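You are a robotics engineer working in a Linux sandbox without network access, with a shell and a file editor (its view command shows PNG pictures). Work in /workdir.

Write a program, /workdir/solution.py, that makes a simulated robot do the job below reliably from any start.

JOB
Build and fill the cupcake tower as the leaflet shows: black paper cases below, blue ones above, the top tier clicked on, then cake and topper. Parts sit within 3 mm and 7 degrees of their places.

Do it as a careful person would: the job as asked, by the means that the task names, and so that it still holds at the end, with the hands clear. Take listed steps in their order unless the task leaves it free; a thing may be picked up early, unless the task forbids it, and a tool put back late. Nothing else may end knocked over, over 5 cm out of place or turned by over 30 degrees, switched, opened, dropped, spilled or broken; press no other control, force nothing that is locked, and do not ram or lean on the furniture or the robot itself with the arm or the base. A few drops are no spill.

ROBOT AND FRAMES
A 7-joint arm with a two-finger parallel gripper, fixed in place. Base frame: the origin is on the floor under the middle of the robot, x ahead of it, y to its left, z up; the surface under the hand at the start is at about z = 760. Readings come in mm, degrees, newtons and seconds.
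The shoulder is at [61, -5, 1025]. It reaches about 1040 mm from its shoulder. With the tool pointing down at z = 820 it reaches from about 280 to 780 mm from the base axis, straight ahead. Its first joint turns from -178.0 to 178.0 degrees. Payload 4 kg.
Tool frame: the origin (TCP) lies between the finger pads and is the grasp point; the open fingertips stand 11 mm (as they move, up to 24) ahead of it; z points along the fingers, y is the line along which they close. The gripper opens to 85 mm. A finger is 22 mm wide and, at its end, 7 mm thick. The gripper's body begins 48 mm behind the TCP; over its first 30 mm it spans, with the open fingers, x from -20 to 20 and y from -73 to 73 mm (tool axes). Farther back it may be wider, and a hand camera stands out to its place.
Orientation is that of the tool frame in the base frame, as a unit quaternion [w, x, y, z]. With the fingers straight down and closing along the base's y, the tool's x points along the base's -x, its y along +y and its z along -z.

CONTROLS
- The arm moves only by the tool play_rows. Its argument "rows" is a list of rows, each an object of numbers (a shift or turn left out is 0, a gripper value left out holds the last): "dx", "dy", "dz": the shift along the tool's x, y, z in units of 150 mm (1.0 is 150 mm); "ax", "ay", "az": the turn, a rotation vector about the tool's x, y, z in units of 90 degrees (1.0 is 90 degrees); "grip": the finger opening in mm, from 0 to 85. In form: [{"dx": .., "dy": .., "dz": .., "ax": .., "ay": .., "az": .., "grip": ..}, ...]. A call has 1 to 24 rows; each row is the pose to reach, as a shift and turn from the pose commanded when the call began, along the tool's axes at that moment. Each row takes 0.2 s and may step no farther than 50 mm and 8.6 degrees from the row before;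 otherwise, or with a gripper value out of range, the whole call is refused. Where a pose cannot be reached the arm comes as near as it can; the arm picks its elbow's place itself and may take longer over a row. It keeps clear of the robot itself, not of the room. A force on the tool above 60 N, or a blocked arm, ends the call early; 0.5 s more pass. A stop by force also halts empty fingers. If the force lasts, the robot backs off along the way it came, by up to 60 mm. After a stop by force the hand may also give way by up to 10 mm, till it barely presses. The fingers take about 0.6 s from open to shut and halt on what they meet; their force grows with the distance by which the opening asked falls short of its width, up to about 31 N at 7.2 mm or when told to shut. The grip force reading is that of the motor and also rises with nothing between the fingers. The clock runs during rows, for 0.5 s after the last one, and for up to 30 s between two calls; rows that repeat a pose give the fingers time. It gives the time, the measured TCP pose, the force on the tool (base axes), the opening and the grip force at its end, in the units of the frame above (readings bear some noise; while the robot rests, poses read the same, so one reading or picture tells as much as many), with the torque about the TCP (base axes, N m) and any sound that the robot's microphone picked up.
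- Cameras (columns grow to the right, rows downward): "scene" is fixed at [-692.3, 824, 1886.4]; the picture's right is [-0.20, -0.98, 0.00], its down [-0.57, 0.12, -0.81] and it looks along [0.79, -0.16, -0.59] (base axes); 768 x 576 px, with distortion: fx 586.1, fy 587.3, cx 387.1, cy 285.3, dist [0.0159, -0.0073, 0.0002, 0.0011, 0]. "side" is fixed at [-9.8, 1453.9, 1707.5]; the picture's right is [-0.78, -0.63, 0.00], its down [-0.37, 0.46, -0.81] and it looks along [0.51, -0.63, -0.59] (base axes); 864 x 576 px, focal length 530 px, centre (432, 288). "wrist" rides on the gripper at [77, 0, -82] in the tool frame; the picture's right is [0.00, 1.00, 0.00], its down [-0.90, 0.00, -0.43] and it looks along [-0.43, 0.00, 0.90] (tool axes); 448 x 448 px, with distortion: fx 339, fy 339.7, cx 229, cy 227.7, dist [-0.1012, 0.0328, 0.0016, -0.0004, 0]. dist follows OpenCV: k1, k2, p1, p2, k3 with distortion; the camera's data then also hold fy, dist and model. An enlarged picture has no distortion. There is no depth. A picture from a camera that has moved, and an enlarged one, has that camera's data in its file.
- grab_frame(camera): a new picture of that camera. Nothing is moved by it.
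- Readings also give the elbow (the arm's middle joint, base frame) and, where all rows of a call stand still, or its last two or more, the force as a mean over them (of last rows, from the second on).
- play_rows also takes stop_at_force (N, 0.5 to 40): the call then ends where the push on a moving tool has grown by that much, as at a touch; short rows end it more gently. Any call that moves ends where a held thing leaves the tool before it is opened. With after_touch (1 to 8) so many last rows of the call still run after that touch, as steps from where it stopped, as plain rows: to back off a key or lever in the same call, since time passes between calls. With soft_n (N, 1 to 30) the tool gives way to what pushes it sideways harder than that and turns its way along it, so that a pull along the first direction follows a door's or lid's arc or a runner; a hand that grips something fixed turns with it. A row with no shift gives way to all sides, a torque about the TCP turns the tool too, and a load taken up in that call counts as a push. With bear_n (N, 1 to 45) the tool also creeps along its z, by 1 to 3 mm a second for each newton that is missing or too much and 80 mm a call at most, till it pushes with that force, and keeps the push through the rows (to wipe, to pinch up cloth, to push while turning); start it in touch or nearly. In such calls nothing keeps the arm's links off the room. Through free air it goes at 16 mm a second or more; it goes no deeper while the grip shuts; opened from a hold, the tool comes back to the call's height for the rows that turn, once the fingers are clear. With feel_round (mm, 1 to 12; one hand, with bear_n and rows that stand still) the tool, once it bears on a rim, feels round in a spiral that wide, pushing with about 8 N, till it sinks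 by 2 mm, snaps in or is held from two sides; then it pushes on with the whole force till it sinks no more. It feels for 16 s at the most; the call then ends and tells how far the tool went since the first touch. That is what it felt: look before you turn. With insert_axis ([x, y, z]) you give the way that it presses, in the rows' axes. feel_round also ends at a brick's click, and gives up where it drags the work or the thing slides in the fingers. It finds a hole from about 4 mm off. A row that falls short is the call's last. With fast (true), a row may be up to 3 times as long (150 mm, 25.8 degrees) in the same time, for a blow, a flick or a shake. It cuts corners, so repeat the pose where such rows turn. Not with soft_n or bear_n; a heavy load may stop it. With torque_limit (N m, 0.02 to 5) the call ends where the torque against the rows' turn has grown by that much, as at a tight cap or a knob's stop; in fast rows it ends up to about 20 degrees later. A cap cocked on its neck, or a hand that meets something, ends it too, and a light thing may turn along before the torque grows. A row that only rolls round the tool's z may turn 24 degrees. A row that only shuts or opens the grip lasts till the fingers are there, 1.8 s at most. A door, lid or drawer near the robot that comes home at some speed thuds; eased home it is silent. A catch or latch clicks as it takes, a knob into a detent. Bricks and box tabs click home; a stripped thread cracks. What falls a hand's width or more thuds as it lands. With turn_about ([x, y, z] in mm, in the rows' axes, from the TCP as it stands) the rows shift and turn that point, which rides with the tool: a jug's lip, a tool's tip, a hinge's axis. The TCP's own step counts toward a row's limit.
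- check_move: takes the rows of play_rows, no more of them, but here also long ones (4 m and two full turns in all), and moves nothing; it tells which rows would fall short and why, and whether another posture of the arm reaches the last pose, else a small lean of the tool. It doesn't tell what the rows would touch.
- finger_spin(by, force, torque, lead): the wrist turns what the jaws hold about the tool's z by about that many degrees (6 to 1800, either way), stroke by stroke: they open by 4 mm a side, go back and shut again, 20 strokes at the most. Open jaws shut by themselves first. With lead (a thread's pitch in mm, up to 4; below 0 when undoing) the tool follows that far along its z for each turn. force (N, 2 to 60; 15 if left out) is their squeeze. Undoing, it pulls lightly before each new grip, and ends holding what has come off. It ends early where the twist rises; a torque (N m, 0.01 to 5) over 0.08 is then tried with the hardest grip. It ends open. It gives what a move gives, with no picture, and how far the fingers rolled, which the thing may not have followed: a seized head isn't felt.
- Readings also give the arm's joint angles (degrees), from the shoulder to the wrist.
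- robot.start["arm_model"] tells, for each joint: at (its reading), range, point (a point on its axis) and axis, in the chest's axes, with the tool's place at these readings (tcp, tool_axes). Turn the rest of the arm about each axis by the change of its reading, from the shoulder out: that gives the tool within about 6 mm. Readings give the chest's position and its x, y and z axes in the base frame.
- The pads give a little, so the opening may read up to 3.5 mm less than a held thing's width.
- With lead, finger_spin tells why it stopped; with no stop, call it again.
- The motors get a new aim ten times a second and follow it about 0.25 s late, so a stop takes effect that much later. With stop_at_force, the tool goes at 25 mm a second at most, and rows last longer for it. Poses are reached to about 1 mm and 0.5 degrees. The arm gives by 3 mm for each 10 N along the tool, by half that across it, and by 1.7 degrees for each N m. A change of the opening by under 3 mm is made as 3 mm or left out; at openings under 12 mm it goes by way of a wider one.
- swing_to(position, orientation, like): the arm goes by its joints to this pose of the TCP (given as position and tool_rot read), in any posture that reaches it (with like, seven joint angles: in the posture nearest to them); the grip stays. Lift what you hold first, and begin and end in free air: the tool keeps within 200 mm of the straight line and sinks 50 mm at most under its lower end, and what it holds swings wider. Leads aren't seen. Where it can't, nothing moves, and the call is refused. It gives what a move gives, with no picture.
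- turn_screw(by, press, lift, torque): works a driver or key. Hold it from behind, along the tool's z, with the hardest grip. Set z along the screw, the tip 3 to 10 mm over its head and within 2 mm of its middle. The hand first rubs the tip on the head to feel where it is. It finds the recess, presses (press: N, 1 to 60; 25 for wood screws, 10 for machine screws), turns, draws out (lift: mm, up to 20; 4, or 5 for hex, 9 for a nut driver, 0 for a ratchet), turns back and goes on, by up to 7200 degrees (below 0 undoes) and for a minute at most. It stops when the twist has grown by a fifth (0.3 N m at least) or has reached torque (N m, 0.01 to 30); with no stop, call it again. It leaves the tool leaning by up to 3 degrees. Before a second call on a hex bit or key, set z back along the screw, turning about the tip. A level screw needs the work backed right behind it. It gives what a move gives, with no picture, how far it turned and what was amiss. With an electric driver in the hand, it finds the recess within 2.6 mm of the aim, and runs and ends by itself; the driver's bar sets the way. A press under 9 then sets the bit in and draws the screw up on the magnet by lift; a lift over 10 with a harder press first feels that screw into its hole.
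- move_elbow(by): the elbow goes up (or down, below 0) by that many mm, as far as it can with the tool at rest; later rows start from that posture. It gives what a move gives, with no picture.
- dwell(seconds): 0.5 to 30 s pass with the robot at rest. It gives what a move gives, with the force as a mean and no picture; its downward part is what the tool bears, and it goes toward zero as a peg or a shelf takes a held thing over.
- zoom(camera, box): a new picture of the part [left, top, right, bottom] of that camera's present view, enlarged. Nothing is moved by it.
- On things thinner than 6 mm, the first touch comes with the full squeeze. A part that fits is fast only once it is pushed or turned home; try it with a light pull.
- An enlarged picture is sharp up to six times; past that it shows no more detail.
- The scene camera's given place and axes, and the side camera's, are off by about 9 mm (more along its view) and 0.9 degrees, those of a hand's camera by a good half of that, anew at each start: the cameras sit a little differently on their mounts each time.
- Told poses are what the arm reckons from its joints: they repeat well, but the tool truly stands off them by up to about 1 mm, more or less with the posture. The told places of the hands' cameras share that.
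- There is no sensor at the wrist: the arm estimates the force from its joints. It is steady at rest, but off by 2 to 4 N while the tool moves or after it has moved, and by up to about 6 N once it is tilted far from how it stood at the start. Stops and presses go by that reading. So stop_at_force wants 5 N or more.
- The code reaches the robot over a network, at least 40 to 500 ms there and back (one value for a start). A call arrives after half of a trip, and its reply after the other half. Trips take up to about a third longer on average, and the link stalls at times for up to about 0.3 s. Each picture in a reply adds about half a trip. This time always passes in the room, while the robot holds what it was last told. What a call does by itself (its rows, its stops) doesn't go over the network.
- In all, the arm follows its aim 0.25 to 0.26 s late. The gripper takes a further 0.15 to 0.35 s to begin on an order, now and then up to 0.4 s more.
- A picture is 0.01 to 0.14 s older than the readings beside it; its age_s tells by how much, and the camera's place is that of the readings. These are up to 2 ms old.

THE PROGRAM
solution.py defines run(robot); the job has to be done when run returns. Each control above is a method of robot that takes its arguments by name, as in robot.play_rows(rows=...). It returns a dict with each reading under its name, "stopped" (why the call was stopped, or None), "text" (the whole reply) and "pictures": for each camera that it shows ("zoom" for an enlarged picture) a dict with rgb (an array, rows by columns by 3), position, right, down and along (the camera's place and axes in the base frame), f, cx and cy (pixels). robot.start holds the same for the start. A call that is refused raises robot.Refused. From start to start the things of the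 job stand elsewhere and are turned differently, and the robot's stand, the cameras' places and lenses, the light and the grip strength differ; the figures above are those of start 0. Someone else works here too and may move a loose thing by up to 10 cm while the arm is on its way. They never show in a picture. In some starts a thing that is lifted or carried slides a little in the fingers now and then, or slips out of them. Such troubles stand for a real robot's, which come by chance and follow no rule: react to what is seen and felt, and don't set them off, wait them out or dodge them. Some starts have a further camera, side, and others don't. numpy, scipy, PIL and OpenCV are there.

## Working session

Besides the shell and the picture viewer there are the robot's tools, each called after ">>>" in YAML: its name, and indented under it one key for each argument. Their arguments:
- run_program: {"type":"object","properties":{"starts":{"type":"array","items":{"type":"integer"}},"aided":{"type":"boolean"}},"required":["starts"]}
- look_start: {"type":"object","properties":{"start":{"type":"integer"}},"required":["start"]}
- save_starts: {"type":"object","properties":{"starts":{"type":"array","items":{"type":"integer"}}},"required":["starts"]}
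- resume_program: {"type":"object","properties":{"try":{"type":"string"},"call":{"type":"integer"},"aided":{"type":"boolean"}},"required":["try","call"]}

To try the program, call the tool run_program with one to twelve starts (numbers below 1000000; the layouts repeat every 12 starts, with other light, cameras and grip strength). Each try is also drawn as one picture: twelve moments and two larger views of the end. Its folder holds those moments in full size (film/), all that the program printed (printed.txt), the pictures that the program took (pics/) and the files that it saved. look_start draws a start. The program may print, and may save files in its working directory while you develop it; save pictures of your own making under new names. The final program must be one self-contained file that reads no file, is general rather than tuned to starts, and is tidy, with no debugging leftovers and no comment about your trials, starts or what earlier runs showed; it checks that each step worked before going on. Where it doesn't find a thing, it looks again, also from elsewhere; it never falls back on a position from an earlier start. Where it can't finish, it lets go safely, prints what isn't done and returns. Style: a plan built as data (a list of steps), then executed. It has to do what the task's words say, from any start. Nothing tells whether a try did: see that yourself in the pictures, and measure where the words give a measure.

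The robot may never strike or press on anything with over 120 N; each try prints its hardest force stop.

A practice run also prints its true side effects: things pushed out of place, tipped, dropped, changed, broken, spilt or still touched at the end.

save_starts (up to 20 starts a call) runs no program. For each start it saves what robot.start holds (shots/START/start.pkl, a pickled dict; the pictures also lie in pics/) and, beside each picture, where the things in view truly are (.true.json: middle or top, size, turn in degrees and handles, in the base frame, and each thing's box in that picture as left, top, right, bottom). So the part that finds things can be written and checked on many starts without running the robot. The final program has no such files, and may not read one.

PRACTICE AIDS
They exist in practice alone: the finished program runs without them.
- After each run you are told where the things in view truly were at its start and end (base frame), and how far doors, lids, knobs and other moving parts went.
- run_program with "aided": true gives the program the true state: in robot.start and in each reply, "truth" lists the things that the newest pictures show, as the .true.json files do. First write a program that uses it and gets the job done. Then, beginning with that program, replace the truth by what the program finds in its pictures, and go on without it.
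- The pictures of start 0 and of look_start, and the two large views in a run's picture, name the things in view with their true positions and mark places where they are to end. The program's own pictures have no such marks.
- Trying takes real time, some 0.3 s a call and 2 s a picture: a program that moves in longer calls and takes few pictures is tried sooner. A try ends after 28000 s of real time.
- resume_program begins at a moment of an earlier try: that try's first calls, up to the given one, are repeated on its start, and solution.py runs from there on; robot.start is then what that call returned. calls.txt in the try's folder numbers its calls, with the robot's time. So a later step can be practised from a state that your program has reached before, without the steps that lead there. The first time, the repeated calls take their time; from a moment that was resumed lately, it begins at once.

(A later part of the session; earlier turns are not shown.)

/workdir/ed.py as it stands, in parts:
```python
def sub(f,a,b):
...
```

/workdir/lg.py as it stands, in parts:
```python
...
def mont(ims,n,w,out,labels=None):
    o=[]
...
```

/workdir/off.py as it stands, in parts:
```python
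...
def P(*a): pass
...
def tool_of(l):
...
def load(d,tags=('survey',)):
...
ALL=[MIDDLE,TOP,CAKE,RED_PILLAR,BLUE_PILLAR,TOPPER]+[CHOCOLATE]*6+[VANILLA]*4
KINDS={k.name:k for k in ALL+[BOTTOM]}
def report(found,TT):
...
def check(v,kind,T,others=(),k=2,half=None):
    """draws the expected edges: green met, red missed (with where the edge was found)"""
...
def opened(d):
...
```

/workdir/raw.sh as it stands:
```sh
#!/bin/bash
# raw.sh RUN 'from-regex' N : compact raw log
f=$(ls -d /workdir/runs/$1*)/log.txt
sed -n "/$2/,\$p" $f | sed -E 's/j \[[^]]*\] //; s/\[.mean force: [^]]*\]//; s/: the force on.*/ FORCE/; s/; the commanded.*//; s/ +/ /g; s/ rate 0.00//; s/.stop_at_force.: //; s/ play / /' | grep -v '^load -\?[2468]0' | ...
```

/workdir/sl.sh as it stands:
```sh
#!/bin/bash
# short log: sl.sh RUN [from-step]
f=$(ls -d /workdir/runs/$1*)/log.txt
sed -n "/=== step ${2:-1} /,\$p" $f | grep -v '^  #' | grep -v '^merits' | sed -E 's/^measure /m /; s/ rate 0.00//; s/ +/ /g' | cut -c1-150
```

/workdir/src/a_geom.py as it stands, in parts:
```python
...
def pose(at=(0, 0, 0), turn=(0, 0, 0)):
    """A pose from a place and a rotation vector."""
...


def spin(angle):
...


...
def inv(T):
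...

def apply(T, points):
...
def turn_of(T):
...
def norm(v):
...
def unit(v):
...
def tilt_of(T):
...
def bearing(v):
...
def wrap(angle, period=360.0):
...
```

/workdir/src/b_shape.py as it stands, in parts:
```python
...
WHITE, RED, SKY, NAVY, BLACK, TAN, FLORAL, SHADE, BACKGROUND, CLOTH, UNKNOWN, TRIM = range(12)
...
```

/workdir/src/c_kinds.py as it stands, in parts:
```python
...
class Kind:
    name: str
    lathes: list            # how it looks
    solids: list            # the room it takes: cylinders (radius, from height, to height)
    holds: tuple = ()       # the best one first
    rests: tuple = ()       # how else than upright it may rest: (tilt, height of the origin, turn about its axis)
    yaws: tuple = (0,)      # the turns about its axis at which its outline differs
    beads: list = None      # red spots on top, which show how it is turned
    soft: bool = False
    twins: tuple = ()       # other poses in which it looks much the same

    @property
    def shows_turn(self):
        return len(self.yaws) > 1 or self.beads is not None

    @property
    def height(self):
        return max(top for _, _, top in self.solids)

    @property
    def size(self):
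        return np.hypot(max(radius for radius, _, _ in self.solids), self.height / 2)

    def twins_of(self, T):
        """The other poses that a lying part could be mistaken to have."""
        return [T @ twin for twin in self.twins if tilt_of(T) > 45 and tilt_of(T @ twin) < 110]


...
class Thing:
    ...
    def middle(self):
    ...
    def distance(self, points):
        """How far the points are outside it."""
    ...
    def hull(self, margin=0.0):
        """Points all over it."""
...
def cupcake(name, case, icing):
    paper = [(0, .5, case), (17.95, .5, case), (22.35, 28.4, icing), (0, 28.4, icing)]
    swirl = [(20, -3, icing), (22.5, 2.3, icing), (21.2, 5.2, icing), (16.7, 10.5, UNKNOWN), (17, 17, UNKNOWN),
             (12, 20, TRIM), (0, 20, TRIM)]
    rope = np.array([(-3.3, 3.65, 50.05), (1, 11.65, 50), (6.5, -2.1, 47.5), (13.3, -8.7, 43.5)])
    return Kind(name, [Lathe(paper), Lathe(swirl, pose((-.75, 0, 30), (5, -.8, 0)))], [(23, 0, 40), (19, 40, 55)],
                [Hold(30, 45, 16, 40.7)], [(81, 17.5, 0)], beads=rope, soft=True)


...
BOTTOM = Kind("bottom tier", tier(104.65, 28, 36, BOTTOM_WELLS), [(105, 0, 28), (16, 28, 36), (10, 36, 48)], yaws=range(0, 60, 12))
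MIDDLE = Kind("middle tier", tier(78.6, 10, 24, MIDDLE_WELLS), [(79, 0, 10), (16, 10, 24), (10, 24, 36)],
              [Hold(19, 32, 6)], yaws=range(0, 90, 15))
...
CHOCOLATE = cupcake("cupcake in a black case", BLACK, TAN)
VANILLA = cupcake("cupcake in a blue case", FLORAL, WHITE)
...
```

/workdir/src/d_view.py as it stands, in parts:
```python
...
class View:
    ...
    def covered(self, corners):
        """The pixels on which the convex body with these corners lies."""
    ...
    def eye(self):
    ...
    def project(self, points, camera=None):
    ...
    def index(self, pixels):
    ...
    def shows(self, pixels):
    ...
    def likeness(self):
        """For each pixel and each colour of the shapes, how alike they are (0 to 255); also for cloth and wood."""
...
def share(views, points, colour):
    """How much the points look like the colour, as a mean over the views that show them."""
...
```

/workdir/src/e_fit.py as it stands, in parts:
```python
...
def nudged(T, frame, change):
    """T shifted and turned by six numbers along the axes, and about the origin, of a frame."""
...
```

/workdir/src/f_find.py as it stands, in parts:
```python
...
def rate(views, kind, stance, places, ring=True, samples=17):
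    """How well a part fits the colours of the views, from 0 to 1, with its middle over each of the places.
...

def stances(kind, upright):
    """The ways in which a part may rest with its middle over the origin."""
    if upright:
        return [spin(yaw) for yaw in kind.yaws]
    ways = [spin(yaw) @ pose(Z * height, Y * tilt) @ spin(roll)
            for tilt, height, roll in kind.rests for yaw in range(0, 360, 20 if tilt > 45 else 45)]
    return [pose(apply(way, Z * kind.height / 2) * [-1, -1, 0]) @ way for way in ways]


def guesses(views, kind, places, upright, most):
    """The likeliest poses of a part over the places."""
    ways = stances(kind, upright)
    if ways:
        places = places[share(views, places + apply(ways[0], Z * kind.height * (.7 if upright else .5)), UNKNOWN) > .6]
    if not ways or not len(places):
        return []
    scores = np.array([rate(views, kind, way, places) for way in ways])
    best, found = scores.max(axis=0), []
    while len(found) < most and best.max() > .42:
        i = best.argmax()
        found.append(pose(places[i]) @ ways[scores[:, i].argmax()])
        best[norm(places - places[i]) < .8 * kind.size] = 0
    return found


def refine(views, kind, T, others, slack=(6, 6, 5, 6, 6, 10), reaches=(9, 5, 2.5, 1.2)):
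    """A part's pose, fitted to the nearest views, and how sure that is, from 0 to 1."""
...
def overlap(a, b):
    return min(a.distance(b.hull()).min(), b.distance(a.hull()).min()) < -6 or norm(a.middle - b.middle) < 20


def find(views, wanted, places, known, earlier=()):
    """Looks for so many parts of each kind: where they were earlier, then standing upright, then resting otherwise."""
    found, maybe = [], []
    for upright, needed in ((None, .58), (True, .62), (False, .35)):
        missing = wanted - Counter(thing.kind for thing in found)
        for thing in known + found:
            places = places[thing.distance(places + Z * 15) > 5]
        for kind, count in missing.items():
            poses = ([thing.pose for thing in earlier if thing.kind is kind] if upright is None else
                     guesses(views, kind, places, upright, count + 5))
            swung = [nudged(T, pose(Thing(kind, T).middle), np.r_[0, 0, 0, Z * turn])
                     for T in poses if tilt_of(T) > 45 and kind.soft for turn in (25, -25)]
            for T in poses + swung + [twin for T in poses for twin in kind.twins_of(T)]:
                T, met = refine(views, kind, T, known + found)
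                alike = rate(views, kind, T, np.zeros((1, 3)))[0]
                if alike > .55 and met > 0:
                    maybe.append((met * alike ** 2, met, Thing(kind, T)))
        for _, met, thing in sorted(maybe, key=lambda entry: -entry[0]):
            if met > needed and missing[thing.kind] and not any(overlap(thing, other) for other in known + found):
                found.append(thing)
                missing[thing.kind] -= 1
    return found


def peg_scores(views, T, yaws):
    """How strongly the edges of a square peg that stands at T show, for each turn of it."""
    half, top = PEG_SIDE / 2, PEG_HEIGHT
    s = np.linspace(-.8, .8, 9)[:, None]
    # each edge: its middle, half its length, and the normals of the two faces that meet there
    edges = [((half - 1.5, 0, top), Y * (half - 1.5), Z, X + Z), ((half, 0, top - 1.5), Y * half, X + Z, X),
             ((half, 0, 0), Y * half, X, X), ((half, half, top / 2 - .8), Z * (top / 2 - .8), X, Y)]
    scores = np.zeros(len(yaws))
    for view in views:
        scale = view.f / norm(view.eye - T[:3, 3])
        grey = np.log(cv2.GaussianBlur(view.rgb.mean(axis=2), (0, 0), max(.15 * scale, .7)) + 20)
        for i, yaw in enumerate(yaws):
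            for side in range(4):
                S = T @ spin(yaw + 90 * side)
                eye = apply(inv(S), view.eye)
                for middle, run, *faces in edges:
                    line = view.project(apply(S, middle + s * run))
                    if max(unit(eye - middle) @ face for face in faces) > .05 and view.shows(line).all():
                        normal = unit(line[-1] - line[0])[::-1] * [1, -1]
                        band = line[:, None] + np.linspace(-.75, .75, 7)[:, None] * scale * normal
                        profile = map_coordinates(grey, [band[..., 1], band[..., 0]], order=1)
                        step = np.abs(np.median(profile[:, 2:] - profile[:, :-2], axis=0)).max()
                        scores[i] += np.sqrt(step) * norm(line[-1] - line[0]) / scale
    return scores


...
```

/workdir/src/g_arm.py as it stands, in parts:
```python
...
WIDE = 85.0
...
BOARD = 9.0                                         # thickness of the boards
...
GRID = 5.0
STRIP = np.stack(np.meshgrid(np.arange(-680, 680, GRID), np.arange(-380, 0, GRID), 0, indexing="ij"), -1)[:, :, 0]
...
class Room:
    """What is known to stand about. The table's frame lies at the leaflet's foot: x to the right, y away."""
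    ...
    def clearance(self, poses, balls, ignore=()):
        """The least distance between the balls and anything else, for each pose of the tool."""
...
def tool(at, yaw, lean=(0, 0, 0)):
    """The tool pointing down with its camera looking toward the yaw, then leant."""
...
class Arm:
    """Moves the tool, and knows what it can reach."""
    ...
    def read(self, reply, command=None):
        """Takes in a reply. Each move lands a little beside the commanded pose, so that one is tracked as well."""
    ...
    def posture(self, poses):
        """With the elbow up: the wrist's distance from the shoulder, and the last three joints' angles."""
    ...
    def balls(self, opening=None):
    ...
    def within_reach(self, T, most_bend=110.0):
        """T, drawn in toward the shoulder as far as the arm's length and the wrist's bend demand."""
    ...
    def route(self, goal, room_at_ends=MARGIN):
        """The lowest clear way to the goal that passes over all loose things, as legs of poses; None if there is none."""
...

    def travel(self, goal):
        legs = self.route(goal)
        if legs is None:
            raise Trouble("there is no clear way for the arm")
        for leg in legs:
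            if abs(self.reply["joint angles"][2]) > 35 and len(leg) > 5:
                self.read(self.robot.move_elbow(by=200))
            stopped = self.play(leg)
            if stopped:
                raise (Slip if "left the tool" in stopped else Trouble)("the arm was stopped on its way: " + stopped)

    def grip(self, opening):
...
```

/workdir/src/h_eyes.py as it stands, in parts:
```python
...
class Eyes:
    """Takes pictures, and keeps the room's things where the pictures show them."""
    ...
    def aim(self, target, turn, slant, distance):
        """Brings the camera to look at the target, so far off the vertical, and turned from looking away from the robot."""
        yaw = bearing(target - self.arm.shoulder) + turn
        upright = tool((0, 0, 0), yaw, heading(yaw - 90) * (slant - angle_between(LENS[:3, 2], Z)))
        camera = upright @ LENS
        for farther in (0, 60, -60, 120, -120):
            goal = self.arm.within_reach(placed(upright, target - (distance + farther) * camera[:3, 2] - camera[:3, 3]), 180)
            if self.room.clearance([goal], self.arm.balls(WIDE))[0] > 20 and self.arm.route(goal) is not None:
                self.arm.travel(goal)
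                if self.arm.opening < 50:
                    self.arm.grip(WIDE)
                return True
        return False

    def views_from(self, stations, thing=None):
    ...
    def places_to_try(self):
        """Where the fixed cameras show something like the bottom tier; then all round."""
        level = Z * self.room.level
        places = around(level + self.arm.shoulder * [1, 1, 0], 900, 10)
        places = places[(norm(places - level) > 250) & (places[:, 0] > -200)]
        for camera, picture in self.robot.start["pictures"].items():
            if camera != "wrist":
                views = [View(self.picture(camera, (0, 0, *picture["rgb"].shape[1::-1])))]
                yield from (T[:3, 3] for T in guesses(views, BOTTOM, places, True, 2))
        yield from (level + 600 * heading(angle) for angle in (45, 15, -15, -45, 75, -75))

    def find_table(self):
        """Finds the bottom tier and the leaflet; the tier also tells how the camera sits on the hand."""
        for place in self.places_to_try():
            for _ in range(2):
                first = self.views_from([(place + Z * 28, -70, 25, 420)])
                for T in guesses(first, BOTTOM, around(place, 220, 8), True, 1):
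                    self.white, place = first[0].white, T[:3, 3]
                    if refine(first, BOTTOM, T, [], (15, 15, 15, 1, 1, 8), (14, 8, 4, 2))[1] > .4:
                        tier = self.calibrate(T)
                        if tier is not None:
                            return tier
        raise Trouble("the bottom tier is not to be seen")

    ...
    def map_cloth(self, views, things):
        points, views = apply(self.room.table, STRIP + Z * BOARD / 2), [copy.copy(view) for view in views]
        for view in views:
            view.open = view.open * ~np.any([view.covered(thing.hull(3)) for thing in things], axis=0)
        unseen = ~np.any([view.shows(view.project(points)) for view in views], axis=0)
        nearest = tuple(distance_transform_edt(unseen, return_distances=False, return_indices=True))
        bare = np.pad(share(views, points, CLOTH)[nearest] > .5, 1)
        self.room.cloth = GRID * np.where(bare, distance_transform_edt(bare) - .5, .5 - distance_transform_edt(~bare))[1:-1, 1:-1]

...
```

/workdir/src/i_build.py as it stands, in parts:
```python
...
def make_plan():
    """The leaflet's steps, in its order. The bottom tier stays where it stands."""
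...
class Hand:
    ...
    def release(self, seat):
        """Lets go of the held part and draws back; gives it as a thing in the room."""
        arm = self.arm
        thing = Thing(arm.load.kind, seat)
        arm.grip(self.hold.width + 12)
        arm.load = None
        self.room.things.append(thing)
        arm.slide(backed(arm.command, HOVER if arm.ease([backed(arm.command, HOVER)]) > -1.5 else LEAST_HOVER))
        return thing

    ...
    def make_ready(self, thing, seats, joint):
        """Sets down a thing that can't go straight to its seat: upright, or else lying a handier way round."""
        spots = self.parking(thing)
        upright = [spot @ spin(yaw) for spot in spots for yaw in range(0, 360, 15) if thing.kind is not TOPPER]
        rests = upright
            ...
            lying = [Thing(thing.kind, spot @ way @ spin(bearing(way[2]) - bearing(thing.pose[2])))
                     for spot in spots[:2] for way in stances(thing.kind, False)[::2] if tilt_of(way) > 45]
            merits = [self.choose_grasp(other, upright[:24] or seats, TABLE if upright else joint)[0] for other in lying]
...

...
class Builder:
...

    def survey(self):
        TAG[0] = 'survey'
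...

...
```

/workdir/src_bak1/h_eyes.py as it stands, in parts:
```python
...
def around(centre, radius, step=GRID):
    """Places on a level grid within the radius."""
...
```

```bash
cd /workdir; export OMP_NUM_THREADS=1 OPENBLAS_NUM_THREADS=1; ./sl.sh 036_start65 14 | grep -v '^load.*met 0.[0-3]' | grep -v 'slide' | head -50; grep -n 'pic' runs/036_start65/log.txt | awk -F'#' '{split($2,a," "); if(a[1]>487 && a[4]!="survey") printf "%s:%s:%s ", a[1],a[3],a[4]}'; python3 - <<'E'
import pickle
for r,k,c in (('036_start64','vanilla',(420,573)),('036_start66','vanilla',(302,599)),('036_start63','choc',(350,412))):
    L=pickle.load(open(f'runs/{r}/log.pkl','rb'))
    for l in L[::-1]:
        t=[t for t in l['truth'] or [] if k in t['name'] and abs(t['centre'][0]-c[0])+abs(t['centre'][1]-c[1])<10 and t['centre'][2]<830]
        if t: print(r,t[0]); break
E
```

```text
=== step 14 top tier call 487
m top tier [726.1 137.2 767.9] y-45.0 t26.1 d [-0.8 -0.2 0.2] [-0. -0. -0.] met 0.99 rate 0.99
m top tier [726.2 137.9 767.7] y-45.0 t26.2 d [ 0.1 0.7 -0.2] [ 0.2 -0. -0.1] met 1.00 rate 1.00
DROP top tier [ 375. -140. 220.]
TROUBLE the top tier has slipped
m middle tier [387.6 460.4 857.7] y39.9 t0.0 d [ 0. -0. 0.4] [0.1 0.1 0.1] met 0.88 rate 0.25
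m top tier [385.9 461.1 946.4] y-50.7 t2.4 d [-1.7 0.6 2.8] [-2. -1.5 -0. ] met 0.21 rate 0.24
m top tier [386.3 463.9 948.2] y-50.7 t2.1 d [-1.3 3.5 4.5] [-1.8 -0.9 0. ] met 0.21 rate 0.26
m top tier [600.8 157.6 778. ] y-45.1 t28.0 d [ 0.3 -0.5 0.4] [ 0.1 -0.3 -0.1] met 0.89 rate 1.00
m top tier [600.6 157.5 777.9] y-45.1 t28.2 d [-0.1 -0.1 -0.1] [ 0.2 0. -0.1] met 0.97 rate 0.96
TROUBLE the top tier has slipped
m middle tier [387.7 460.9 857.4] y39.3 t0.1 d [ 0. 0.4 -0.3] [ 0.1 0. -0.6] met 0.85 rate 0.25
m top tier [385.5 461.5 946.1] y-50.7 t2.1 d [-2.2 0.6 2.7] [-2. -0.6 0. ] met 0.23 rate 0.26
m top tier [386.5 464.2 948.7] y-50.7 t2.5 d [-1.1 3.3 5.3] [-1.1 -2.3 -0. ] met 0.25 rate 0.27
TROUBLE no top tier is to be seen
m middle tier [387.7 460.6 857.4] y39.9 t0.1 d [ 0. -0.3 0.1] [-0. -0. 0.6] met 0.88 rate 0.24
m top tier [385.6 461.4 946. ] y-50.7 t1.8 d [-2.1 0.8 2.6] [-1.6 -0.8 0. ] met 0.21 rate 0.24
m top tier [386. 464. 948.5] y-50.7 t2.1 d [-1.7 3.4 5. ] [-1.1 -1.8 -0. ] met 0.21 rate 0.28
m top tier [415.7 353.9 769.9] y-44.4 t30.3 d [0.1 1.8 1.7] [ 4.9 -0.4 -0.8] met 0.71 rate 0.98
m top tier [415.6 353.1 769.7] y-44.5 t29.6 d [-0.1 -0.8 -0.2] [-0.9 0.4 0.3] met 0.92 rate 0.99
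TROUBLE the top tier has slipped
FAILED the top tier has slipped
490:130:after 494:131:after 498:132:hover 511:133:recover 514:134:recover 516:135:recover 521:136:recover 548:147:hover 556:148:recover 559:149:recover 561:150:recover 565:151:recover 605:168:recover 609:169:recover 611:170:recover 615:171:recover 642:182:hover 036_start64 {'name': 'mini vanilla cupcake', 'centre': [420.0, 573.0, 785.0], 'size': [45.0, 45.0, 48.0], 'yaw': 73.0, 'tilt': 130, 'foot_top_z': [748.0, 821.0]}
036_start66 {'name': 'mini vanilla cupcake', 'centre': [302.0, 599.0, 781.0], 'size': [45.0, 45.0, 48.0], 'yaw': -154.0, 'tilt': 81, 'foot_top_z': [751.0, 810.0]}
036_start63 {'name': 'mini chocolate cupcake', 'centre': [350.0, 412.0, 806.0], 'size': [45.0, 45.0, 48.0], 'yaw': -68.0, 'tilt': 101, 'foot_top_z': [773.0, 839.0]}
```

```bash
cd /workdir; ./raw.sh 036_start65 'pic 147 ' 12; ./raw.sh 036_start65 'pic 182 ' 12; grep -E '^  #55[0-5] ' runs/036_start65/log.txt | cut -c1-400 | tail -3
```

```text
 #548 pic 147 hover [121, 96, 327, 302]
measure top tier [600.6 157.5 777.9] y-45.1 t28.2 d [-0.1 -0.1 -0.1] [ 0.2 0. -0.1] met 0.97 rate 0.96
 #549 2 1115.9 [632.0, 114.8, 868.1] F [0.9, 1.2, 0.5] o 32.9 0.1 
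 #550 5 {7} 1118.7 [617.1, 138.9, 822.4] F [0.6, 0.6, 0.3] o 32.9 0.0 
 #551 4 g=0.0 1120.4 [617.3, 139.0, 822.8] F [0.9, 0.3, 2.9] o 31.8 32.6 ']
TROUBLE the top tier has slipped
 #552 4 g=25.0 1121.8 [617.2, 139.0, 822.9] F [0.8, 1.0, 0.8] o 31.8 20.4 ']
 #553 7 1123.8 [638.1, 104.0, 886.0] F [-0.1, 0.6, -1.3] o 31.8 20.1 
 #554 13 1127.0 [440.8, 343.6, 1118.1] F [0.9, 0.1, -0.5] o 31.8 20.6 
 #555 4 g=85.0 1129.0 [441.0, 344.2, 1118.1] F [0.5, -0.5, -0.6] o 85.0 0.1 ', 'heard: thud']
 #556 pic 148 recover [0, 0, 448, 448]
 #557 22 1134.2 [343.9, 413.8, 1118.6] F [1.6, -0.6, -0.3] o 85.0 0.1 
 #642 pic 182 hover [118, 101, 326, 309]
measure top tier [415.6 353.1 769.7] y-44.5 t29.6 d [-0.1 -0.8 -0.2] [-0.9 0.4 0.3] met 0.92 rate 0.99
 #643 2 1349.9 [425.1, 304.0, 858.6] F [1.1, 0.5, 1.3] o 33.2 0.1 
 #644 5 {7} 1352.7 [419.8, 329.4, 810.1] F [1.5, 0.9, 1.6] o 33.2 0.0 
 #645 4 g=0.0 1354.5 [419.8, 330.4, 810.3] F [1.4, 0.9, 2.5] o 31.8 32.6 ']
TROUBLE the top tier has slipped
 #646 4 g=25.0 1355.9 [419.7, 330.3, 810.3] F [1.2, 0.7, 1.7] o 31.8 20.3 ']
 #647 7 1358.0 [428.0, 294.4, 876.0] F [0.6, 0.7, 0.0] o 31.8 20.4 
FAILED the top tier has slipped
  #553 play 7   1123.8 [638.1, 104.0, 886.0] j [8, 61, 32, 48, -50, 101, -101] F [-0.1, 0.6, -1.3] o 31.8 20.1  
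  #554 play 13   1127.0 [440.8, 343.6, 1118.1] j [53, 27, 31, 61, -24, 95, -92] F [0.9, 0.1, -0.5] o 31.8 20.6  
  #555 play 4 g=85.0  1129.0 [441.0, 344.2, 1118.1] j [53, 28, 31, 61, -24, 95, -92] F [0.5, -0.5, -0.6] o 85.0 0.1  ['mean force: [0.62, -0.45, -0.66]', 'heard: thud']
```

```bash
cd /workdir; export OMP_NUM_THREADS=1 OPENBLAS_NUM_THREADS=1; cp -r src src_bak5; cat > o61.py <<'E'
from off import *
for st,alt in ((70,[131,-17,123,82,14,89,173]),(1207,None)):
    s=pickle.load(open(f'shots/{st}/start.pkl','rb')); M=s['arm_model']
    def fk(q):
        T=np.eye(4)
        for a,p,ax,x in zip(M['at'],M['point'],M['axis'],q): T=T@pose(p)@pose(turn=unit(np.array(ax))*(x-a))@pose(-np.array(p))
        return T@np.block([[np.array(M['tool_axes']).T,np.array(M['tcp'])[:,None]],[np.array([0,0,0,1])]])
    from scipy.optimize import least_squares
    arm=Arm(type('R',(),dict(start=s)),Room()); _,tw,be,ro=(v[0] for v in arm.posture([arm.pose]))
    like=np.array([bearing(arm.pose[:3,3]-arm.shoulder),20,0,M['at'][3],tw,be,ro]); T0=fk(M['at'])
    q=least_squares(lambda q:np.r_[(fk(q)-T0)[:3,3],turn_of(inv(T0)@fk(q))*5,(q-like)*.01],like).x
    print(st,like.round(),q.round())
    for q0 in (M['at'],alt):
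        if q0: print([ (fk(np.array(q0)*(1-t)+q*t)-T0)[:3,3].round().tolist() for t in (.2,.4,.6,.8)])
E
python3 o61.py
```

```text
70 [  -5.   20.    0.   82.   -0.   88. -175.] [  -5.   12.   -0.   81.   -0.   88. -175.]
[[-46.0, -26.0, 86.0], [-77.0, -11.0, 130.0], [-71.0, 17.0, 122.0], [-36.0, 24.0, 71.0]]
[[-16.0, -7.0, 54.0], [-25.0, -0.0, 82.0], [-22.0, 10.0, 76.0], [-10.0, 11.0, 42.0]]
1207 [ -10.   20.    0.   92.   -0.   77. -170.] [ -10.   13.    0.   90.   -0.   77. -170.]
[[-42.0, -26.0, 97.0], [-70.0, -10.0, 146.0], [-61.0, 17.0, 138.0], [-29.0, 22.0, 80.0]]
```

```bash
cd /workdir; export OMP_NUM_THREADS=1 OPENBLAS_NUM_THREADS=1; cat > e1.py <<'E'
from ed import sub
sub('g_arm.py','''    def travel(self, goal):
        legs = self.route(goal)
''','''    def unmirror(self):
        """Swings the arm into its plain posture if its shoulder or wrist stands the other way round."""
        joints, toward = self.reply["joint angles"], bearing(self.pose[:3, 3] - self.shoulder)
        if (abs(wrap(joints[0] - toward)) > 95 or joints[5] < 0) and self.room.clearance([self.pose], self.balls())[0] > 80:
            roll = np.copysign(90, joints[6])
            goal = self.within_reach(tool(self.pose[:3, 3], toward - roll))
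            x, y, z, w = Rotation.from_matrix(goal[:3, :3]).as_quat().tolist()
            self.read(self.robot.swing_to(position=goal[:3, 3].tolist(), orientation=[w, x, y, z],
                                          like=[float(toward), 20, 0, 80, 0, 80, float(roll)]))

    def travel(self, goal):
        self.unmirror()
        legs = self.route(goal)
''')
sub('i_build.py','''        arm.grip(self.hold.width + 12)
        arm.load = None''','''        arm.grip(max(self.hold.width, arm.opening) + 12)
        arm.load = None''')
E
python3 e1.py; cat ed.py; cat o4.py; cat exp7.py
```

```text
def sub(f,a,b):
    f='/workdir/src/'+f if '/' not in f else f
    s=open(f).read(); assert s.count(a)==1,(f,a,s.count(a)); open(f,'w').write(s.replace(a,b))
from off import *
for st in map(int,sys.argv[1:]):
    V,S,TT=load(st); t0=time.time(); V=V[:8]
    pl=np.vstack([apply(S['table'],STRIP.reshape(-1,3)+Z*h) for h in (0,9)]); B=Thing(BOTTOM,S['things'][0][1])
    found=find(V,Counter(ALL),pl,[B]); t1=time.time()-t0
    q={}
    for f in found:
        m=refine(V,f.kind,f.pose,[B]+[g for g in found if g is not f],reaches=(1.2,))[1]; r=rate(V,f.kind,f.pose,np.zeros((1,3)))[0]
        k=f.kind.name.split()[-2 if 'case' in f.kind.name else 0][:4]+f.kind.name[-1]; q[k]=np.minimum(q.get(k,9),[m,r])
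    print(st,'%.0fs'%t1,*report(found,TT),' '.join('%s %d/%d'%(k,*(100*v)) for k,v in sorted(q.items())),flush=True)
    e=Eyes.__new__(Eyes); e.room=Room(760,S['table'],None,[B]+found); e.map_cloth(V,[B]+found); S['cloth']=e.room.cloth; S['things']=[(t.kind.name,t.pose) for t in [B]+found]
    pickle.dump(S,open(f'runs/008_start{st}/found.pkl','wb'))
SKIP=(); RESUME=None; LAST=99
def run(robot):
    robot=Spy(robot)
    if RESUME:
        import base64,zlib
        first,S=pickle.loads(zlib.decompress(base64.b64decode(RESUME))); b=restore(robot,S); dump(b)
    else: first,b=0,Builder(robot,make_plan())
    try:
        for i,step in enumerate(b.plan):
            if i<first or i in SKIP or i>LAST: continue
            snap(b,i); P('=== step',i,step.kind.name,'call',robot.n); f=b.carry_out(step)
            if i==0: dump(b)
            if f: b.hand.let_go(); P('FAILED',f); print('FAILED',i,f); break
        else: print('DONE')
    finally: robot.save()
```

```bash
cd /workdir; export OMP_NUM_THREADS=1 OPENBLAS_NUM_THREADS=1; cat > e2.py <<'E'
from ed import sub
import re
s=open('src/f_find.py').read(); a=s.index('def find(views'); b=s.index('def peg_scores')
s=s[:a]+'''def find(grounds, wanted, known, earlier=()):
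    """Looks for so many parts of each kind; gives the sure finds, and the best doubtful ones for those still missing.

    grounds: (views, places) of the table and of other tops. A part is first sought where it was earlier.
    """
    found, maybe = [], []

    def missing():
        return wanted - Counter(thing.kind for thing in found)

    def consider(views, kind, poses):
        swung = [nudged(T, pose(Thing(kind, T).middle), np.r_[0, 0, 0, Z * turn])
                 for T in poses if tilt_of(T) > 45 and kind.soft for turn in (25, -25)]
        for T in poses + swung + [twin for T in poses for twin in kind.twins_of(T)]:
            T, met = refine(views, kind, T, known + found)
            alike = rate(views, kind, T, np.zeros((1, 3)))[0]
            if alike > .55 and met > 0:
                maybe.append((met * alike ** 2, met, Thing(kind, T)))

    def accept(needed):
        for _, met, thing in sorted(maybe, key=lambda entry: -entry[0]):
            if met > needed and missing()[thing.kind] and not any(overlap(thing, other) for other in known + found):
                found.append(thing)

    for thing in earlier:
        consider(grounds[0][0], thing.kind, [thing.pose])
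    accept(.58)
    for (views, places), upright in itertools.product(grounds, (True, False)):
        for thing in known + found:
            places = places[thing.distance(places + Z * 15) > 5]
        for kind, count in missing().items():
            consider(views, kind, guesses(views, kind, places, upright, count + 5))
        accept(.62 if upright else .55)
    sure = len(found)
    accept(.35)
    return found[:sure], found[sure:]


'''+s[b:]
open('src/f_find.py','w').write(s)
s=open('src/h_eyes.py').read(); a=s.index('    def survey(self'); b=s.index('        unseen = ')
s=s[:a]+'''    def grounds(self, views, seated):
        """Where loose parts may be, on the table and on the tiers, with the views in which the tower doesn't mislead."""
        places = np.vstack([apply(self.room.table, STRIP.reshape(-1, 3) + Z * z) for z in (0, BOARD)])
        grounds = [([view.without(seated) for view in views], places)]
        for tier in (thing for thing in seated if thing.kind in (BOTTOM, MIDDLE)):
            radius, _, top = tier.kind.solids[0]
            higher = [thing for thing in seated if thing.pose[2, 3] > tier.pose[2, 3]]
            grounds.append(([view.without(higher, tier) for view in views], around(apply(tier.pose, Z * (top - 2)), radius, GRID)))
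        return grounds

    def survey(self, kinds):
        """Looks over the table for loose parts of these kinds, from more sides while some are missing or doubtful."""
        room, views = self.room, []
        loose, seated = ([thing for thing in room.things if thing.seated == state] for state in (False, True))
        targets = [apply(room.table, [x, -170, 20]) for x in (-440, -160, 160, 440)]
        for turn, slant in itertools.islice(self.outlooks, 2):
            views += self.views_from([(target, turn, slant, 400) for target in targets] +
                                     [(target, -turn, slant, 400) for target in targets[::-1]])
            loose, doubtful = find(self.grounds(views, seated), Counter(kinds), seated, loose)
            P('survey', len(kinds), len(loose), len(doubtful))
            if len(loose) == len(kinds):
                break
        room.things = seated + loose + doubtful
        self.map_cloth([view.without(room.things) for view in views])

    def map_cloth(self, views):
        points = apply(self.room.table, STRIP + Z * BOARD / 2)
'''+s[b:]
open('src/h_eyes.py','w').write(s)
sub('d_view.py','''    @property
    def eye(self):''','''    def without(self, things, ground=None):
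        """A copy in which the things are blanked out; the ground, a thing as well, passes for table in it."""
        view = copy.copy(self)
        view.open, view.likeness = self.open.copy(), self.likeness.copy()
        for thing in things:
            view.open[self.covered(thing.hull(3))] = 0
        if ground is not None:
            view.likeness[self.covered(ground.hull()), BACKGROUND] = 255
        return view

    @property
    def eye(self):''')
sub('c_kinds.py','[(81, 17.5, 0)], beads','[(81, 17.5, 0), (125, 39, 0)], beads')
sub('i_build.py','if tilt_of(way) > 45]','if 45 < tilt_of(way) < 100]')
E
python3 e2.py; cat > o4.py <<'E'
from off import *
for st in map(int,sys.argv[1:]):
    V,S,TT=load(st); t0=time.time(); V=V[:8]
    B=Thing(BOTTOM,S['things'][0][1],True); e=Eyes.__new__(Eyes); e.room=Room(760,S['table'],None,[B])
    sure,doubt=find(e.grounds(V,[B]),Counter(ALL),[B]); t1=time.time()-t0; found=sure+doubt
    print(st,'%.0fs'%t1,*report(found,TT),'doubt',[t.kind.name[-10:] for t in doubt],flush=True)
E
cat > o62.py <<'E'
from off import *
# re-runs the survey of a recovery: o62.py RUN step first last
L,S,V=opened(sys.argv[1]); N=pickle.load(open(glob.glob(f'runs/{sys.argv[1]}*')[0]+'/snaps.pkl','rb'))[int(sys.argv[2])]
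seated=[Thing(KINDS[n],T,True) for n,T,s in N['things'] if s]; loose=[Thing(KINDS[n],T) for n,T,s in N['things'] if not s]
kinds=[s.kind for s,d in zip(make_plan(),N['done']) if d is None]
e=Eyes.__new__(Eyes); e.room=Room(760,S['table'],None,seated); t0=time.time()
idx=[i for i in range(int(sys.argv[3]),int(sys.argv[4])+1) if L[i]['tag']=='survey']
sure,doubt=find(e.grounds([V(i) for i in idx],seated),Counter(kinds),seated,loose)
print(sys.argv[1:],len(idx),'views %.0fs'%(time.time()-t0),len(kinds),len(sure),[(t.kind.name[-10:],t.middle.round(),round(tilt_of(t.pose))) for t in sure if tilt_of(t.pose)>10 or t.pose[2,3]>775],'doubt',[(t.kind.name[-10:],t.middle.round(),round(tilt_of(t.pose))) for t in doubt])
E
(python3 o4.py 24 25 26 27 28 29 30 31 32 33 34 35 > o4.out 2>&1 &) ; python3 o62.py 036_start64 13 125 132;  python3 o62.py 036_start64 13 139 156; python3 o62.py 036_start66 13 117 124;  python3 o62.py 036_start66 13 117 134; python3 o62.py 036_start63 7 158 165; python3 o62.py 036_start63 7 174 191; sleep 120; cat o4.out
```

```text
['036_start64', '13', '125', '132'] 8 views 11s 4 4 [(' blue case', array([422., 577., 783.]), 131)] doubt []
['036_start64', '13', '139', '156'] 18 views 24s 4 4 [(' blue case', array([422., 578., 784.]), 129)] doubt []
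['036_start66', '13', '117', '124'] 8 views 31s 4 3 [] doubt [(' blue case', array([271., 599., 793.]), 124)]
['036_start66', '13', '117', '134'] 18 views 36s 4 3 [] doubt []
['036_start63', '7', '158', '165'] 8 views 32s 10 10 [('cake', array([475., 131., 788.]), 14), ('black case', array([-162.,  803.,  794.]), 81)] doubt []
['036_start63', '7', '174', '191'] 18 views 73s 10 9 [('cake', array([475., 131., 787.]), 13)] doubt []
24 15s ['top z769.6 t0'] [] doubt []
25 14s ['top z770.2 t0'] [] doubt []
26 79s ['top z769.4 t1', ' blue case=mini van d3 t79/81'] [] doubt ['black case']
27 53s ['cake=little i d0 t13/13', 'top z768.9 t1', 'black case=mini cho d4 t123/81'] [] doubt ['black case']
28 56s ['top z768.7 t2', ' blue case=mini van d3 t80/81'] [] doubt []
29 55s ['top z768.7 t20'] [] doubt ['topper']
30 15s ['top z769.6 t1'] [] doubt []
31 16s ['top z768.0 t26'] [] doubt []
```

```bash
cd /workdir; export OMP_NUM_THREADS=1 OPENBLAS_NUM_THREADS=1; sleep 100; cat o4.out | tail -4; cat > o63.py <<'E'
from off import *
# montage of model fit at given guess: o63.py RUN step first last kind x y z
def ctx(run,step,a,b):
    L,S,V=opened(run); N=pickle.load(open(glob.glob(f'runs/{run}*')[0]+'/snaps.pkl','rb'))[step]
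    seated=[Thing(KINDS[n],T,True) for n,T,s in N['things'] if s]
    e=Eyes.__new__(Eyes); e.room=Room(760,S['table'],None,seated)
    return e.grounds([V(i) for i in range(a,b+1) if L[i]['tag']=='survey'],seated),seated,S
def probe(views,places,kind,p,known,show=None):
    pl=places[norm(places[:,:2]-p[:2])<25]; out=[]
    print(' share',share(views,np.array([p],float),UNKNOWN).round(2))
    for T in guesses(views,kind,pl,False,2):
        for sw in (0,25,-25):
            T1=nudged(T,pose(Thing(kind,T).middle),np.r_[0,0,0,Z*sw]); T2,met=refine(views,kind,T1,known); al=rate(views,kind,T2,np.zeros((1,3)))[0]
            print('  ',Thing(kind,T).middle.round(),'t%d b%d'%(tilt_of(T1),bearing(T1[:3,2])),'r%.2f'%rate(views,kind,T1,np.zeros((1,3)))[0],'->',Thing(kind,T2).middle.round(),'t%d b%d met %.2f alike %.2f'%(tilt_of(T2),bearing(T2[:3,2]),met,al)); out.append((met*al**2,T2))
    if not out: return []
    T=max(out,key=lambda e:e[0])[1]; m=Thing(kind,T).middle
    vs=sorted((v for v in views if v.shows(v.project(m))),key=lambda v:norm(v.eye-m))[:4]
    return [check(v,kind,T,known,k=6,half=50) for v in vs]
if __name__=='__main__':
    ims=[]
    G,seated,S=ctx('036_start66',13,117,134); ims+=probe(*G[0],VANILLA,np.array([302,599,781.]),seated)
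    G,seated,S=ctx('036_start63',7,158,165); print(apply(inv(S['table']),[-162,803,794])); ims+=probe(*G[0],CHOCOLATE,np.array([-162,803,794.]),seated)
    G,seated,S=ctx('036_start63',7,174,191); ims+=probe(*G[1],CHOCOLATE,np.array([350,412,806.]),seated)
    mont(ims,4,280,'v/a.png')
E
python3 o63.py
```

```text
30 15s ['top z769.6 t1'] [] doubt []
31 16s ['top z768.0 t26'] [] doubt []
32 39s ['top z769.4 t1', 'ded pillar=blue ban d0 t89/90'] [] doubt []
33 55s ['top z769.1 t1', ' blue case=mini van d5 t78/81'] [] doubt []
 share [1.]
   [301. 597. 782.] t81 b-59 r0.92 -> [303. 595. 782.] t76 b-64 met 0.83 alike 0.90
   [301. 597. 782.] t81 b-34 r0.77 -> [304. 596. 781.] t80 b-45 met 0.58 alike 0.87
   [301. 597. 782.] t81 b-84 r0.78 -> [303. 596. 780.] t77 b-76 met 0.54 alike 0.87
[-601.54631635 -276.36335997   34.03141781]
 share [1.]
   [-164.  806.  791.] t81 b140 r0.68 -> [-165.  804.  792.] t80 b140 met 0.89 alike 0.62
   [-164.  806.  791.] t81 b165 r0.37 -> [-166.  803.  793.] t81 b164 met 0.71 alike 0.46
   [-164.  806.  791.] t81 b115 r0.52 -> [-162.  808.  790.] t82 b114 met 0.73 alike 0.00
 share [0.94]
   [347. 407. 808.] t81 b-160 r0.81 -> [347. 411. 805.] t90 b-161 met 0.56 alike 0.87
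   [347. 407. 808.] t81 b-135 r0.69 -> [345. 407. 808.] t84 b-142 met 0.27 alike 0.75
   [347. 407. 808.] t81 b175 r0.66 -> [344. 411. 806.] t76 b-177 met 0.31 alike 0.73
   [352. 437. 809.] t125 b160 r0.57 -> [353. 438. 809.] t123 b161 met 0.08 alike 0.55
   [352. 437. 809.] t125 b-175 r0.53 -> [350. 439. 813.] t122 b-177 met 0.08 alike 0.46
   [352. 437. 809.] t125 b135 r0.51 -> [353. 439. 812.] t125 b134 met 0.09 alike 0.49
```

View /workdir/v/a.png

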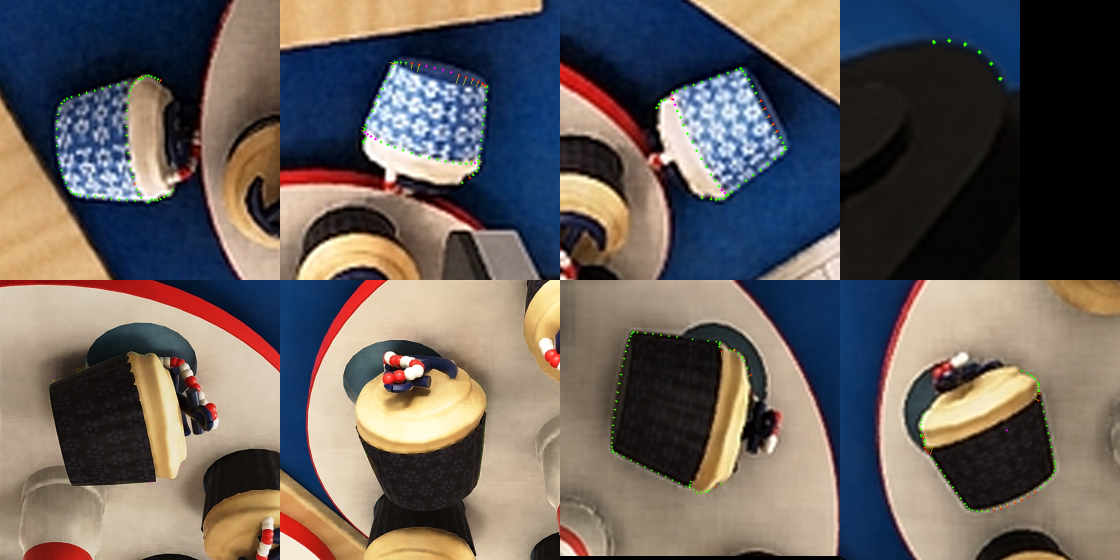

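```bash
cd /workdir; export OMP_NUM_THREADS=1 OPENBLAS_NUM_THREADS=1; cat > o64.py <<'E'
from off import *
ims=[]
for run,i in (('036_start63',160),('036_start63',12),('036_start65',133)):
    L,S,V=opened(run); v=V(i); m=np.uint8(255*(v.rgb/255)**.55); print(L[i]['state']['opening'],L[i]['tag'])
    T=tool_of(L[i]); o=L[i]['state']['opening']
    cs,_=cv2.findContours(np.uint8(1-v.open)[4:-4,4:-4].copy(),cv2.RETR_LIST,cv2.CHAIN_APPROX_NONE); cv2.drawContours(m,cs,-1,(0,255,0),1,offset=(4,4))
    ims.append(m[m.shape[0]//2:])
cv2.imwrite('v/a.png',np.vstack([cv2.resize(m,(800,400)) for m in ims])[...,::-1])
E
python3 o64.py
```

```text
57.6 survey
85.2 survey
85.0 recover
```

View /workdir/v/a.png

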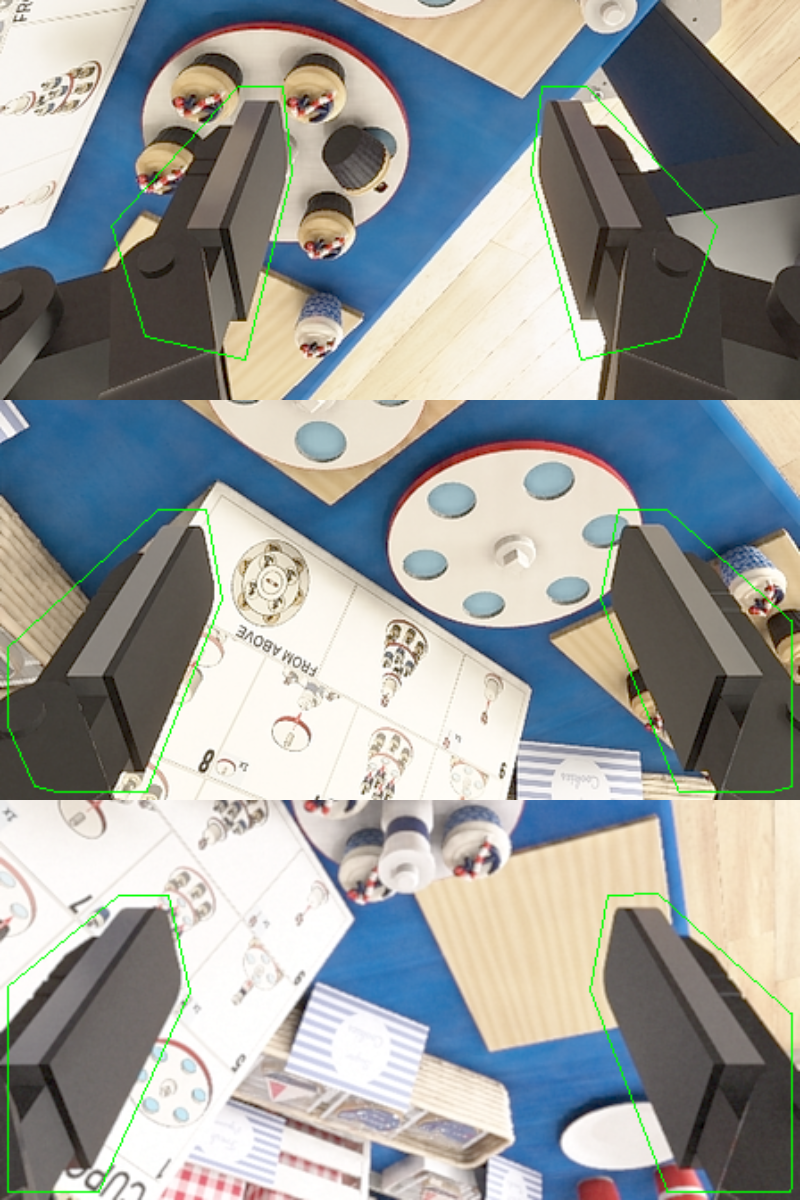

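```bash
cd /workdir; export OMP_NUM_THREADS=1 OPENBLAS_NUM_THREADS=1; cat > e3.py <<'E'
from ed import sub
sub('h_eyes.py','''                if self.arm.opening < 50:
                    self.arm.grip(WIDE)
''','''                self.arm.grip(WIDE)
''')
sub('f_find.py',"b.distance(a.hull()).min()) < -6","b.distance(a.hull()).min()) < -12")
sub('f_find.py','''def stances(kind, upright):
    """The ways in which a part may rest with its middle over the origin."""
    if upright:
        return [spin(yaw) for yaw in kind.yaws]
    ways = [spin(yaw) @ pose(Z * height, Y * tilt) @ spin(roll)
            for tilt, height, roll in kind.rests for yaw in range(0, 360, 20 if tilt > 45 else 45)]
    return''','''def stances(kind, rest=None):
    """The turns of a part that stands upright, or rests in another way, with its middle over the origin."""
    if rest is None:
        return [spin(yaw) for yaw in kind.yaws]
    tilt, height, roll = rest
    ways = [spin(yaw) @ pose(Z * height, Y * tilt) @ spin(roll) for yaw in range(0, 360, 20 if tilt > 45 else 45)]
    return''')
sub('f_find.py','''def guesses(views, kind, places, upright, most):
    """The likeliest poses of a part over the places."""
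    ways = stances(kind, upright)
    if ways:
        places = places[share(views, places + apply(ways[0], Z * kind.height * (.7 if upright else .5)), UNKNOWN) > .6]
    if not ways or not len(places):
        return []''','''def guesses(views, kind, places, most, rest=None):
    """The likeliest poses of a part over the places."""
    ways = stances(kind, rest)
    places = places[share(views, places + apply(ways[0], Z * kind.height * (.5 if rest else .7)), UNKNOWN) > .6]
    if not len(places):
        return []''')
sub('f_find.py','''            consider(views, kind, guesses(views, kind, places, upright, count + 5))
''','''            for rest in [None] if upright else kind.rests:
                consider(views, kind, guesses(views, kind, places, count + 5, rest))
''')
sub('h_eyes.py','guesses(views, BOTTOM, places, True, 2)','guesses(views, BOTTOM, places, 2)')
sub('h_eyes.py','guesses(first, BOTTOM, around(place, 220, 8), True, 1)','guesses(first, BOTTOM, around(place, 220, 8), 1)')
sub('i_build.py','''                     for spot in spots[:2] for way in stances(thing.kind, False)[::2] if 45 < tilt_of(way) < 100]''',
'''                     for spot in spots[:2] for rest in thing.kind.rests if 45 < rest[0] < 100
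                     for way in stances(thing.kind, rest)[::2]]''')
E
python3 e3.py; (python3 o4.py 26 27 28 29 32 33 34 35 > o4.out 2>&1 &) ; python3 o62.py 036_start66 13 117 124; python3 o62.py 036_start63 7 174 191;  python3 o62.py 036_start64 13 125 132; sleep 300; cat o4.out
```

```text
['036_start66', '13', '117', '124'] 8 views 29s 4 4 [(' blue case', array([302., 595., 784.]), 76)] doubt []
['036_start63', '7', '174', '191'] 18 views 86s 10 10 [('cake', array([475., 131., 787.]), 13), ('black case', array([350., 412., 805.]), 107)] doubt []
['036_start64', '13', '125', '132'] 8 views 14s 4 4 [(' blue case', array([422., 577., 783.]), 131)] doubt []
26 95s ['top z769.4 t1', ' blue case=mini van d3 t79/81'] [] doubt ['black case']
27 42s ['cake=little i d0 t13/13', 'top z768.9 t1', 'black case=mini cho d3 t78/81'] [] doubt []
28 27s ['top z768.7 t2', ' blue case=mini van d3 t80/81'] [] doubt []
29 53s ['top z768.7 t20'] [] doubt ['topper']
32 21s ['top z769.4 t1', 'ded pillar=blue ban d0 t89/90'] [] doubt []
33 32s ['top z769.1 t1', ' blue case=mini van d5 t78/81'] [] doubt []
34 63s ['top z769.0 t0', ' blue case=mini van d4 t80/81'] [] doubt []
35 29s ['top z769.1 t0', 'ded pillar=red band d0 t89/90'] [] doubt []
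```

```bash
cd /workdir; export OMP_NUM_THREADS=1 OPENBLAS_NUM_THREADS=1; cat o52.py; python3 o52.py 036; ./sl.sh 036_start64 16 | grep -E 'judge|TROUBLE|short|^m topper' | tail -12
```

```text
from off import *
for d in sorted(sum((glob.glob(f'runs/{r}*') for r in sys.argv[1:]),[])):
    L=pickle.load(open(d+'/log.pkl','rb')); last={}
    for l in L:
        for t in l['truth'] or []: last[t['name']]=t
    t,c,b=(last.get(n) for n in('life ring topper','little iced cake','bottom tier'))
    if not t or t['centre'][2]<1000: continue
    j=[l.strip() for l in open(d+'/log.txt') if l.startswith('judge')][-1]
    print(d[-7:],'top-cake',np.subtract(t['centre'],c['centre']),'top-bottom',np.subtract(t['centre'],b['centre'])[:2],'tilt',t['tilt'],'cake tilt',c['tilt'],'yaw',wrap(t['yaw']-b['yaw'],180),j)
print(t)
start61 top-cake [-2. -1. 37.] top-bottom [-1. -1.] tilt 4 cake tilt 0 yaw 2.0 judge [ 0.3 -0.1  0.9] turn 3.4
start62 top-cake [-2.  1. 37.] top-bottom [-1.  2.] tilt 4 cake tilt 0 yaw 0.0 judge [-0.1 -0.  -0.3] turn 3.0
start63 top-cake [-1. -1. 37.] top-bottom [-1. -1.] tilt 3 cake tilt 0 yaw 1.0 judge [-0.4 -0.5  0.3] turn 2.4
start64 top-cake [-2.  3. 37.] top-bottom [-2.  4.] tilt 6 cake tilt 0 yaw 0.0 judge [ 0.8 -1.3  0.5] turn 6.0
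start66 top-cake [ 2.  0. 37.] top-bottom [3. 1.] tilt 3 cake tilt 0 yaw 1.0 judge [-0.7  0.5  0.9] turn 3.6
start67 top-cake [-2.  0. 37.] top-bottom [-1.  0.] tilt 4 cake tilt 0 yaw 1.0 judge [ 0.6 -1.6  0.1] turn 4.4
start68 top-cake [-1. -1. 37.] top-bottom [ 0. -1.] tilt 2 cake tilt 0 yaw 0.0 judge [0.4 0.2 0.3] turn 3.2
start69 top-cake [-1. -1. 37.] top-bottom [ 1. -2.] tilt 2 cake tilt 0 yaw -1.0 judge [ 0.  -1.1 -0.5] turn 2.1
{'name': 'life ring topper', 'centre': [714.0, 40.0, 804.0], 'size': [36.0, 8.0, 68.0], 'yaw': -45.0, 'tilt': 3, 'foot_top_z': [770.0, 838.0]}
m topper [566.8 83.4 764.4] y-37.6 t74.4 d [-0.6 -0.4 0.6] [-1.1 -0. -0.3] met 1.00 rate 1.00
short -0.9866991066282935
short -0.28909945812029036
m topper [463.4 450.4 989.1] y-1.5 t3.4 d [1.5 0.8 0.2] [-0.3 4.5 -0.2] met 0.68 rate 0.95
judge [1. 0.3 0.2] turn 44.9
m topper [462.8 449.8 989.3] y-1.7 t4.7 d [-0.5 -0.7 0.2] [-0.8 1.5 -0.2] met 0.82 rate 0.98
m topper [462.7 449.4 989.2] y-2.1 t4.6 d [-0.1 -0.4 -0.1] [-0.2 -0.1 -0.4] met 0.87 rate 0.99
short 3.085062310425087
short -0.899305359894015
short 0.45772575625198897
m topper [464.1 448.9 989.3] y134.4 t6.0 d [ 1.2 -0.8 0.5] [-6.7 -1.6 0.5] met 0.81 rate 0.97
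judge [ 0.8 -1.3 0.5] turn 6.0
```

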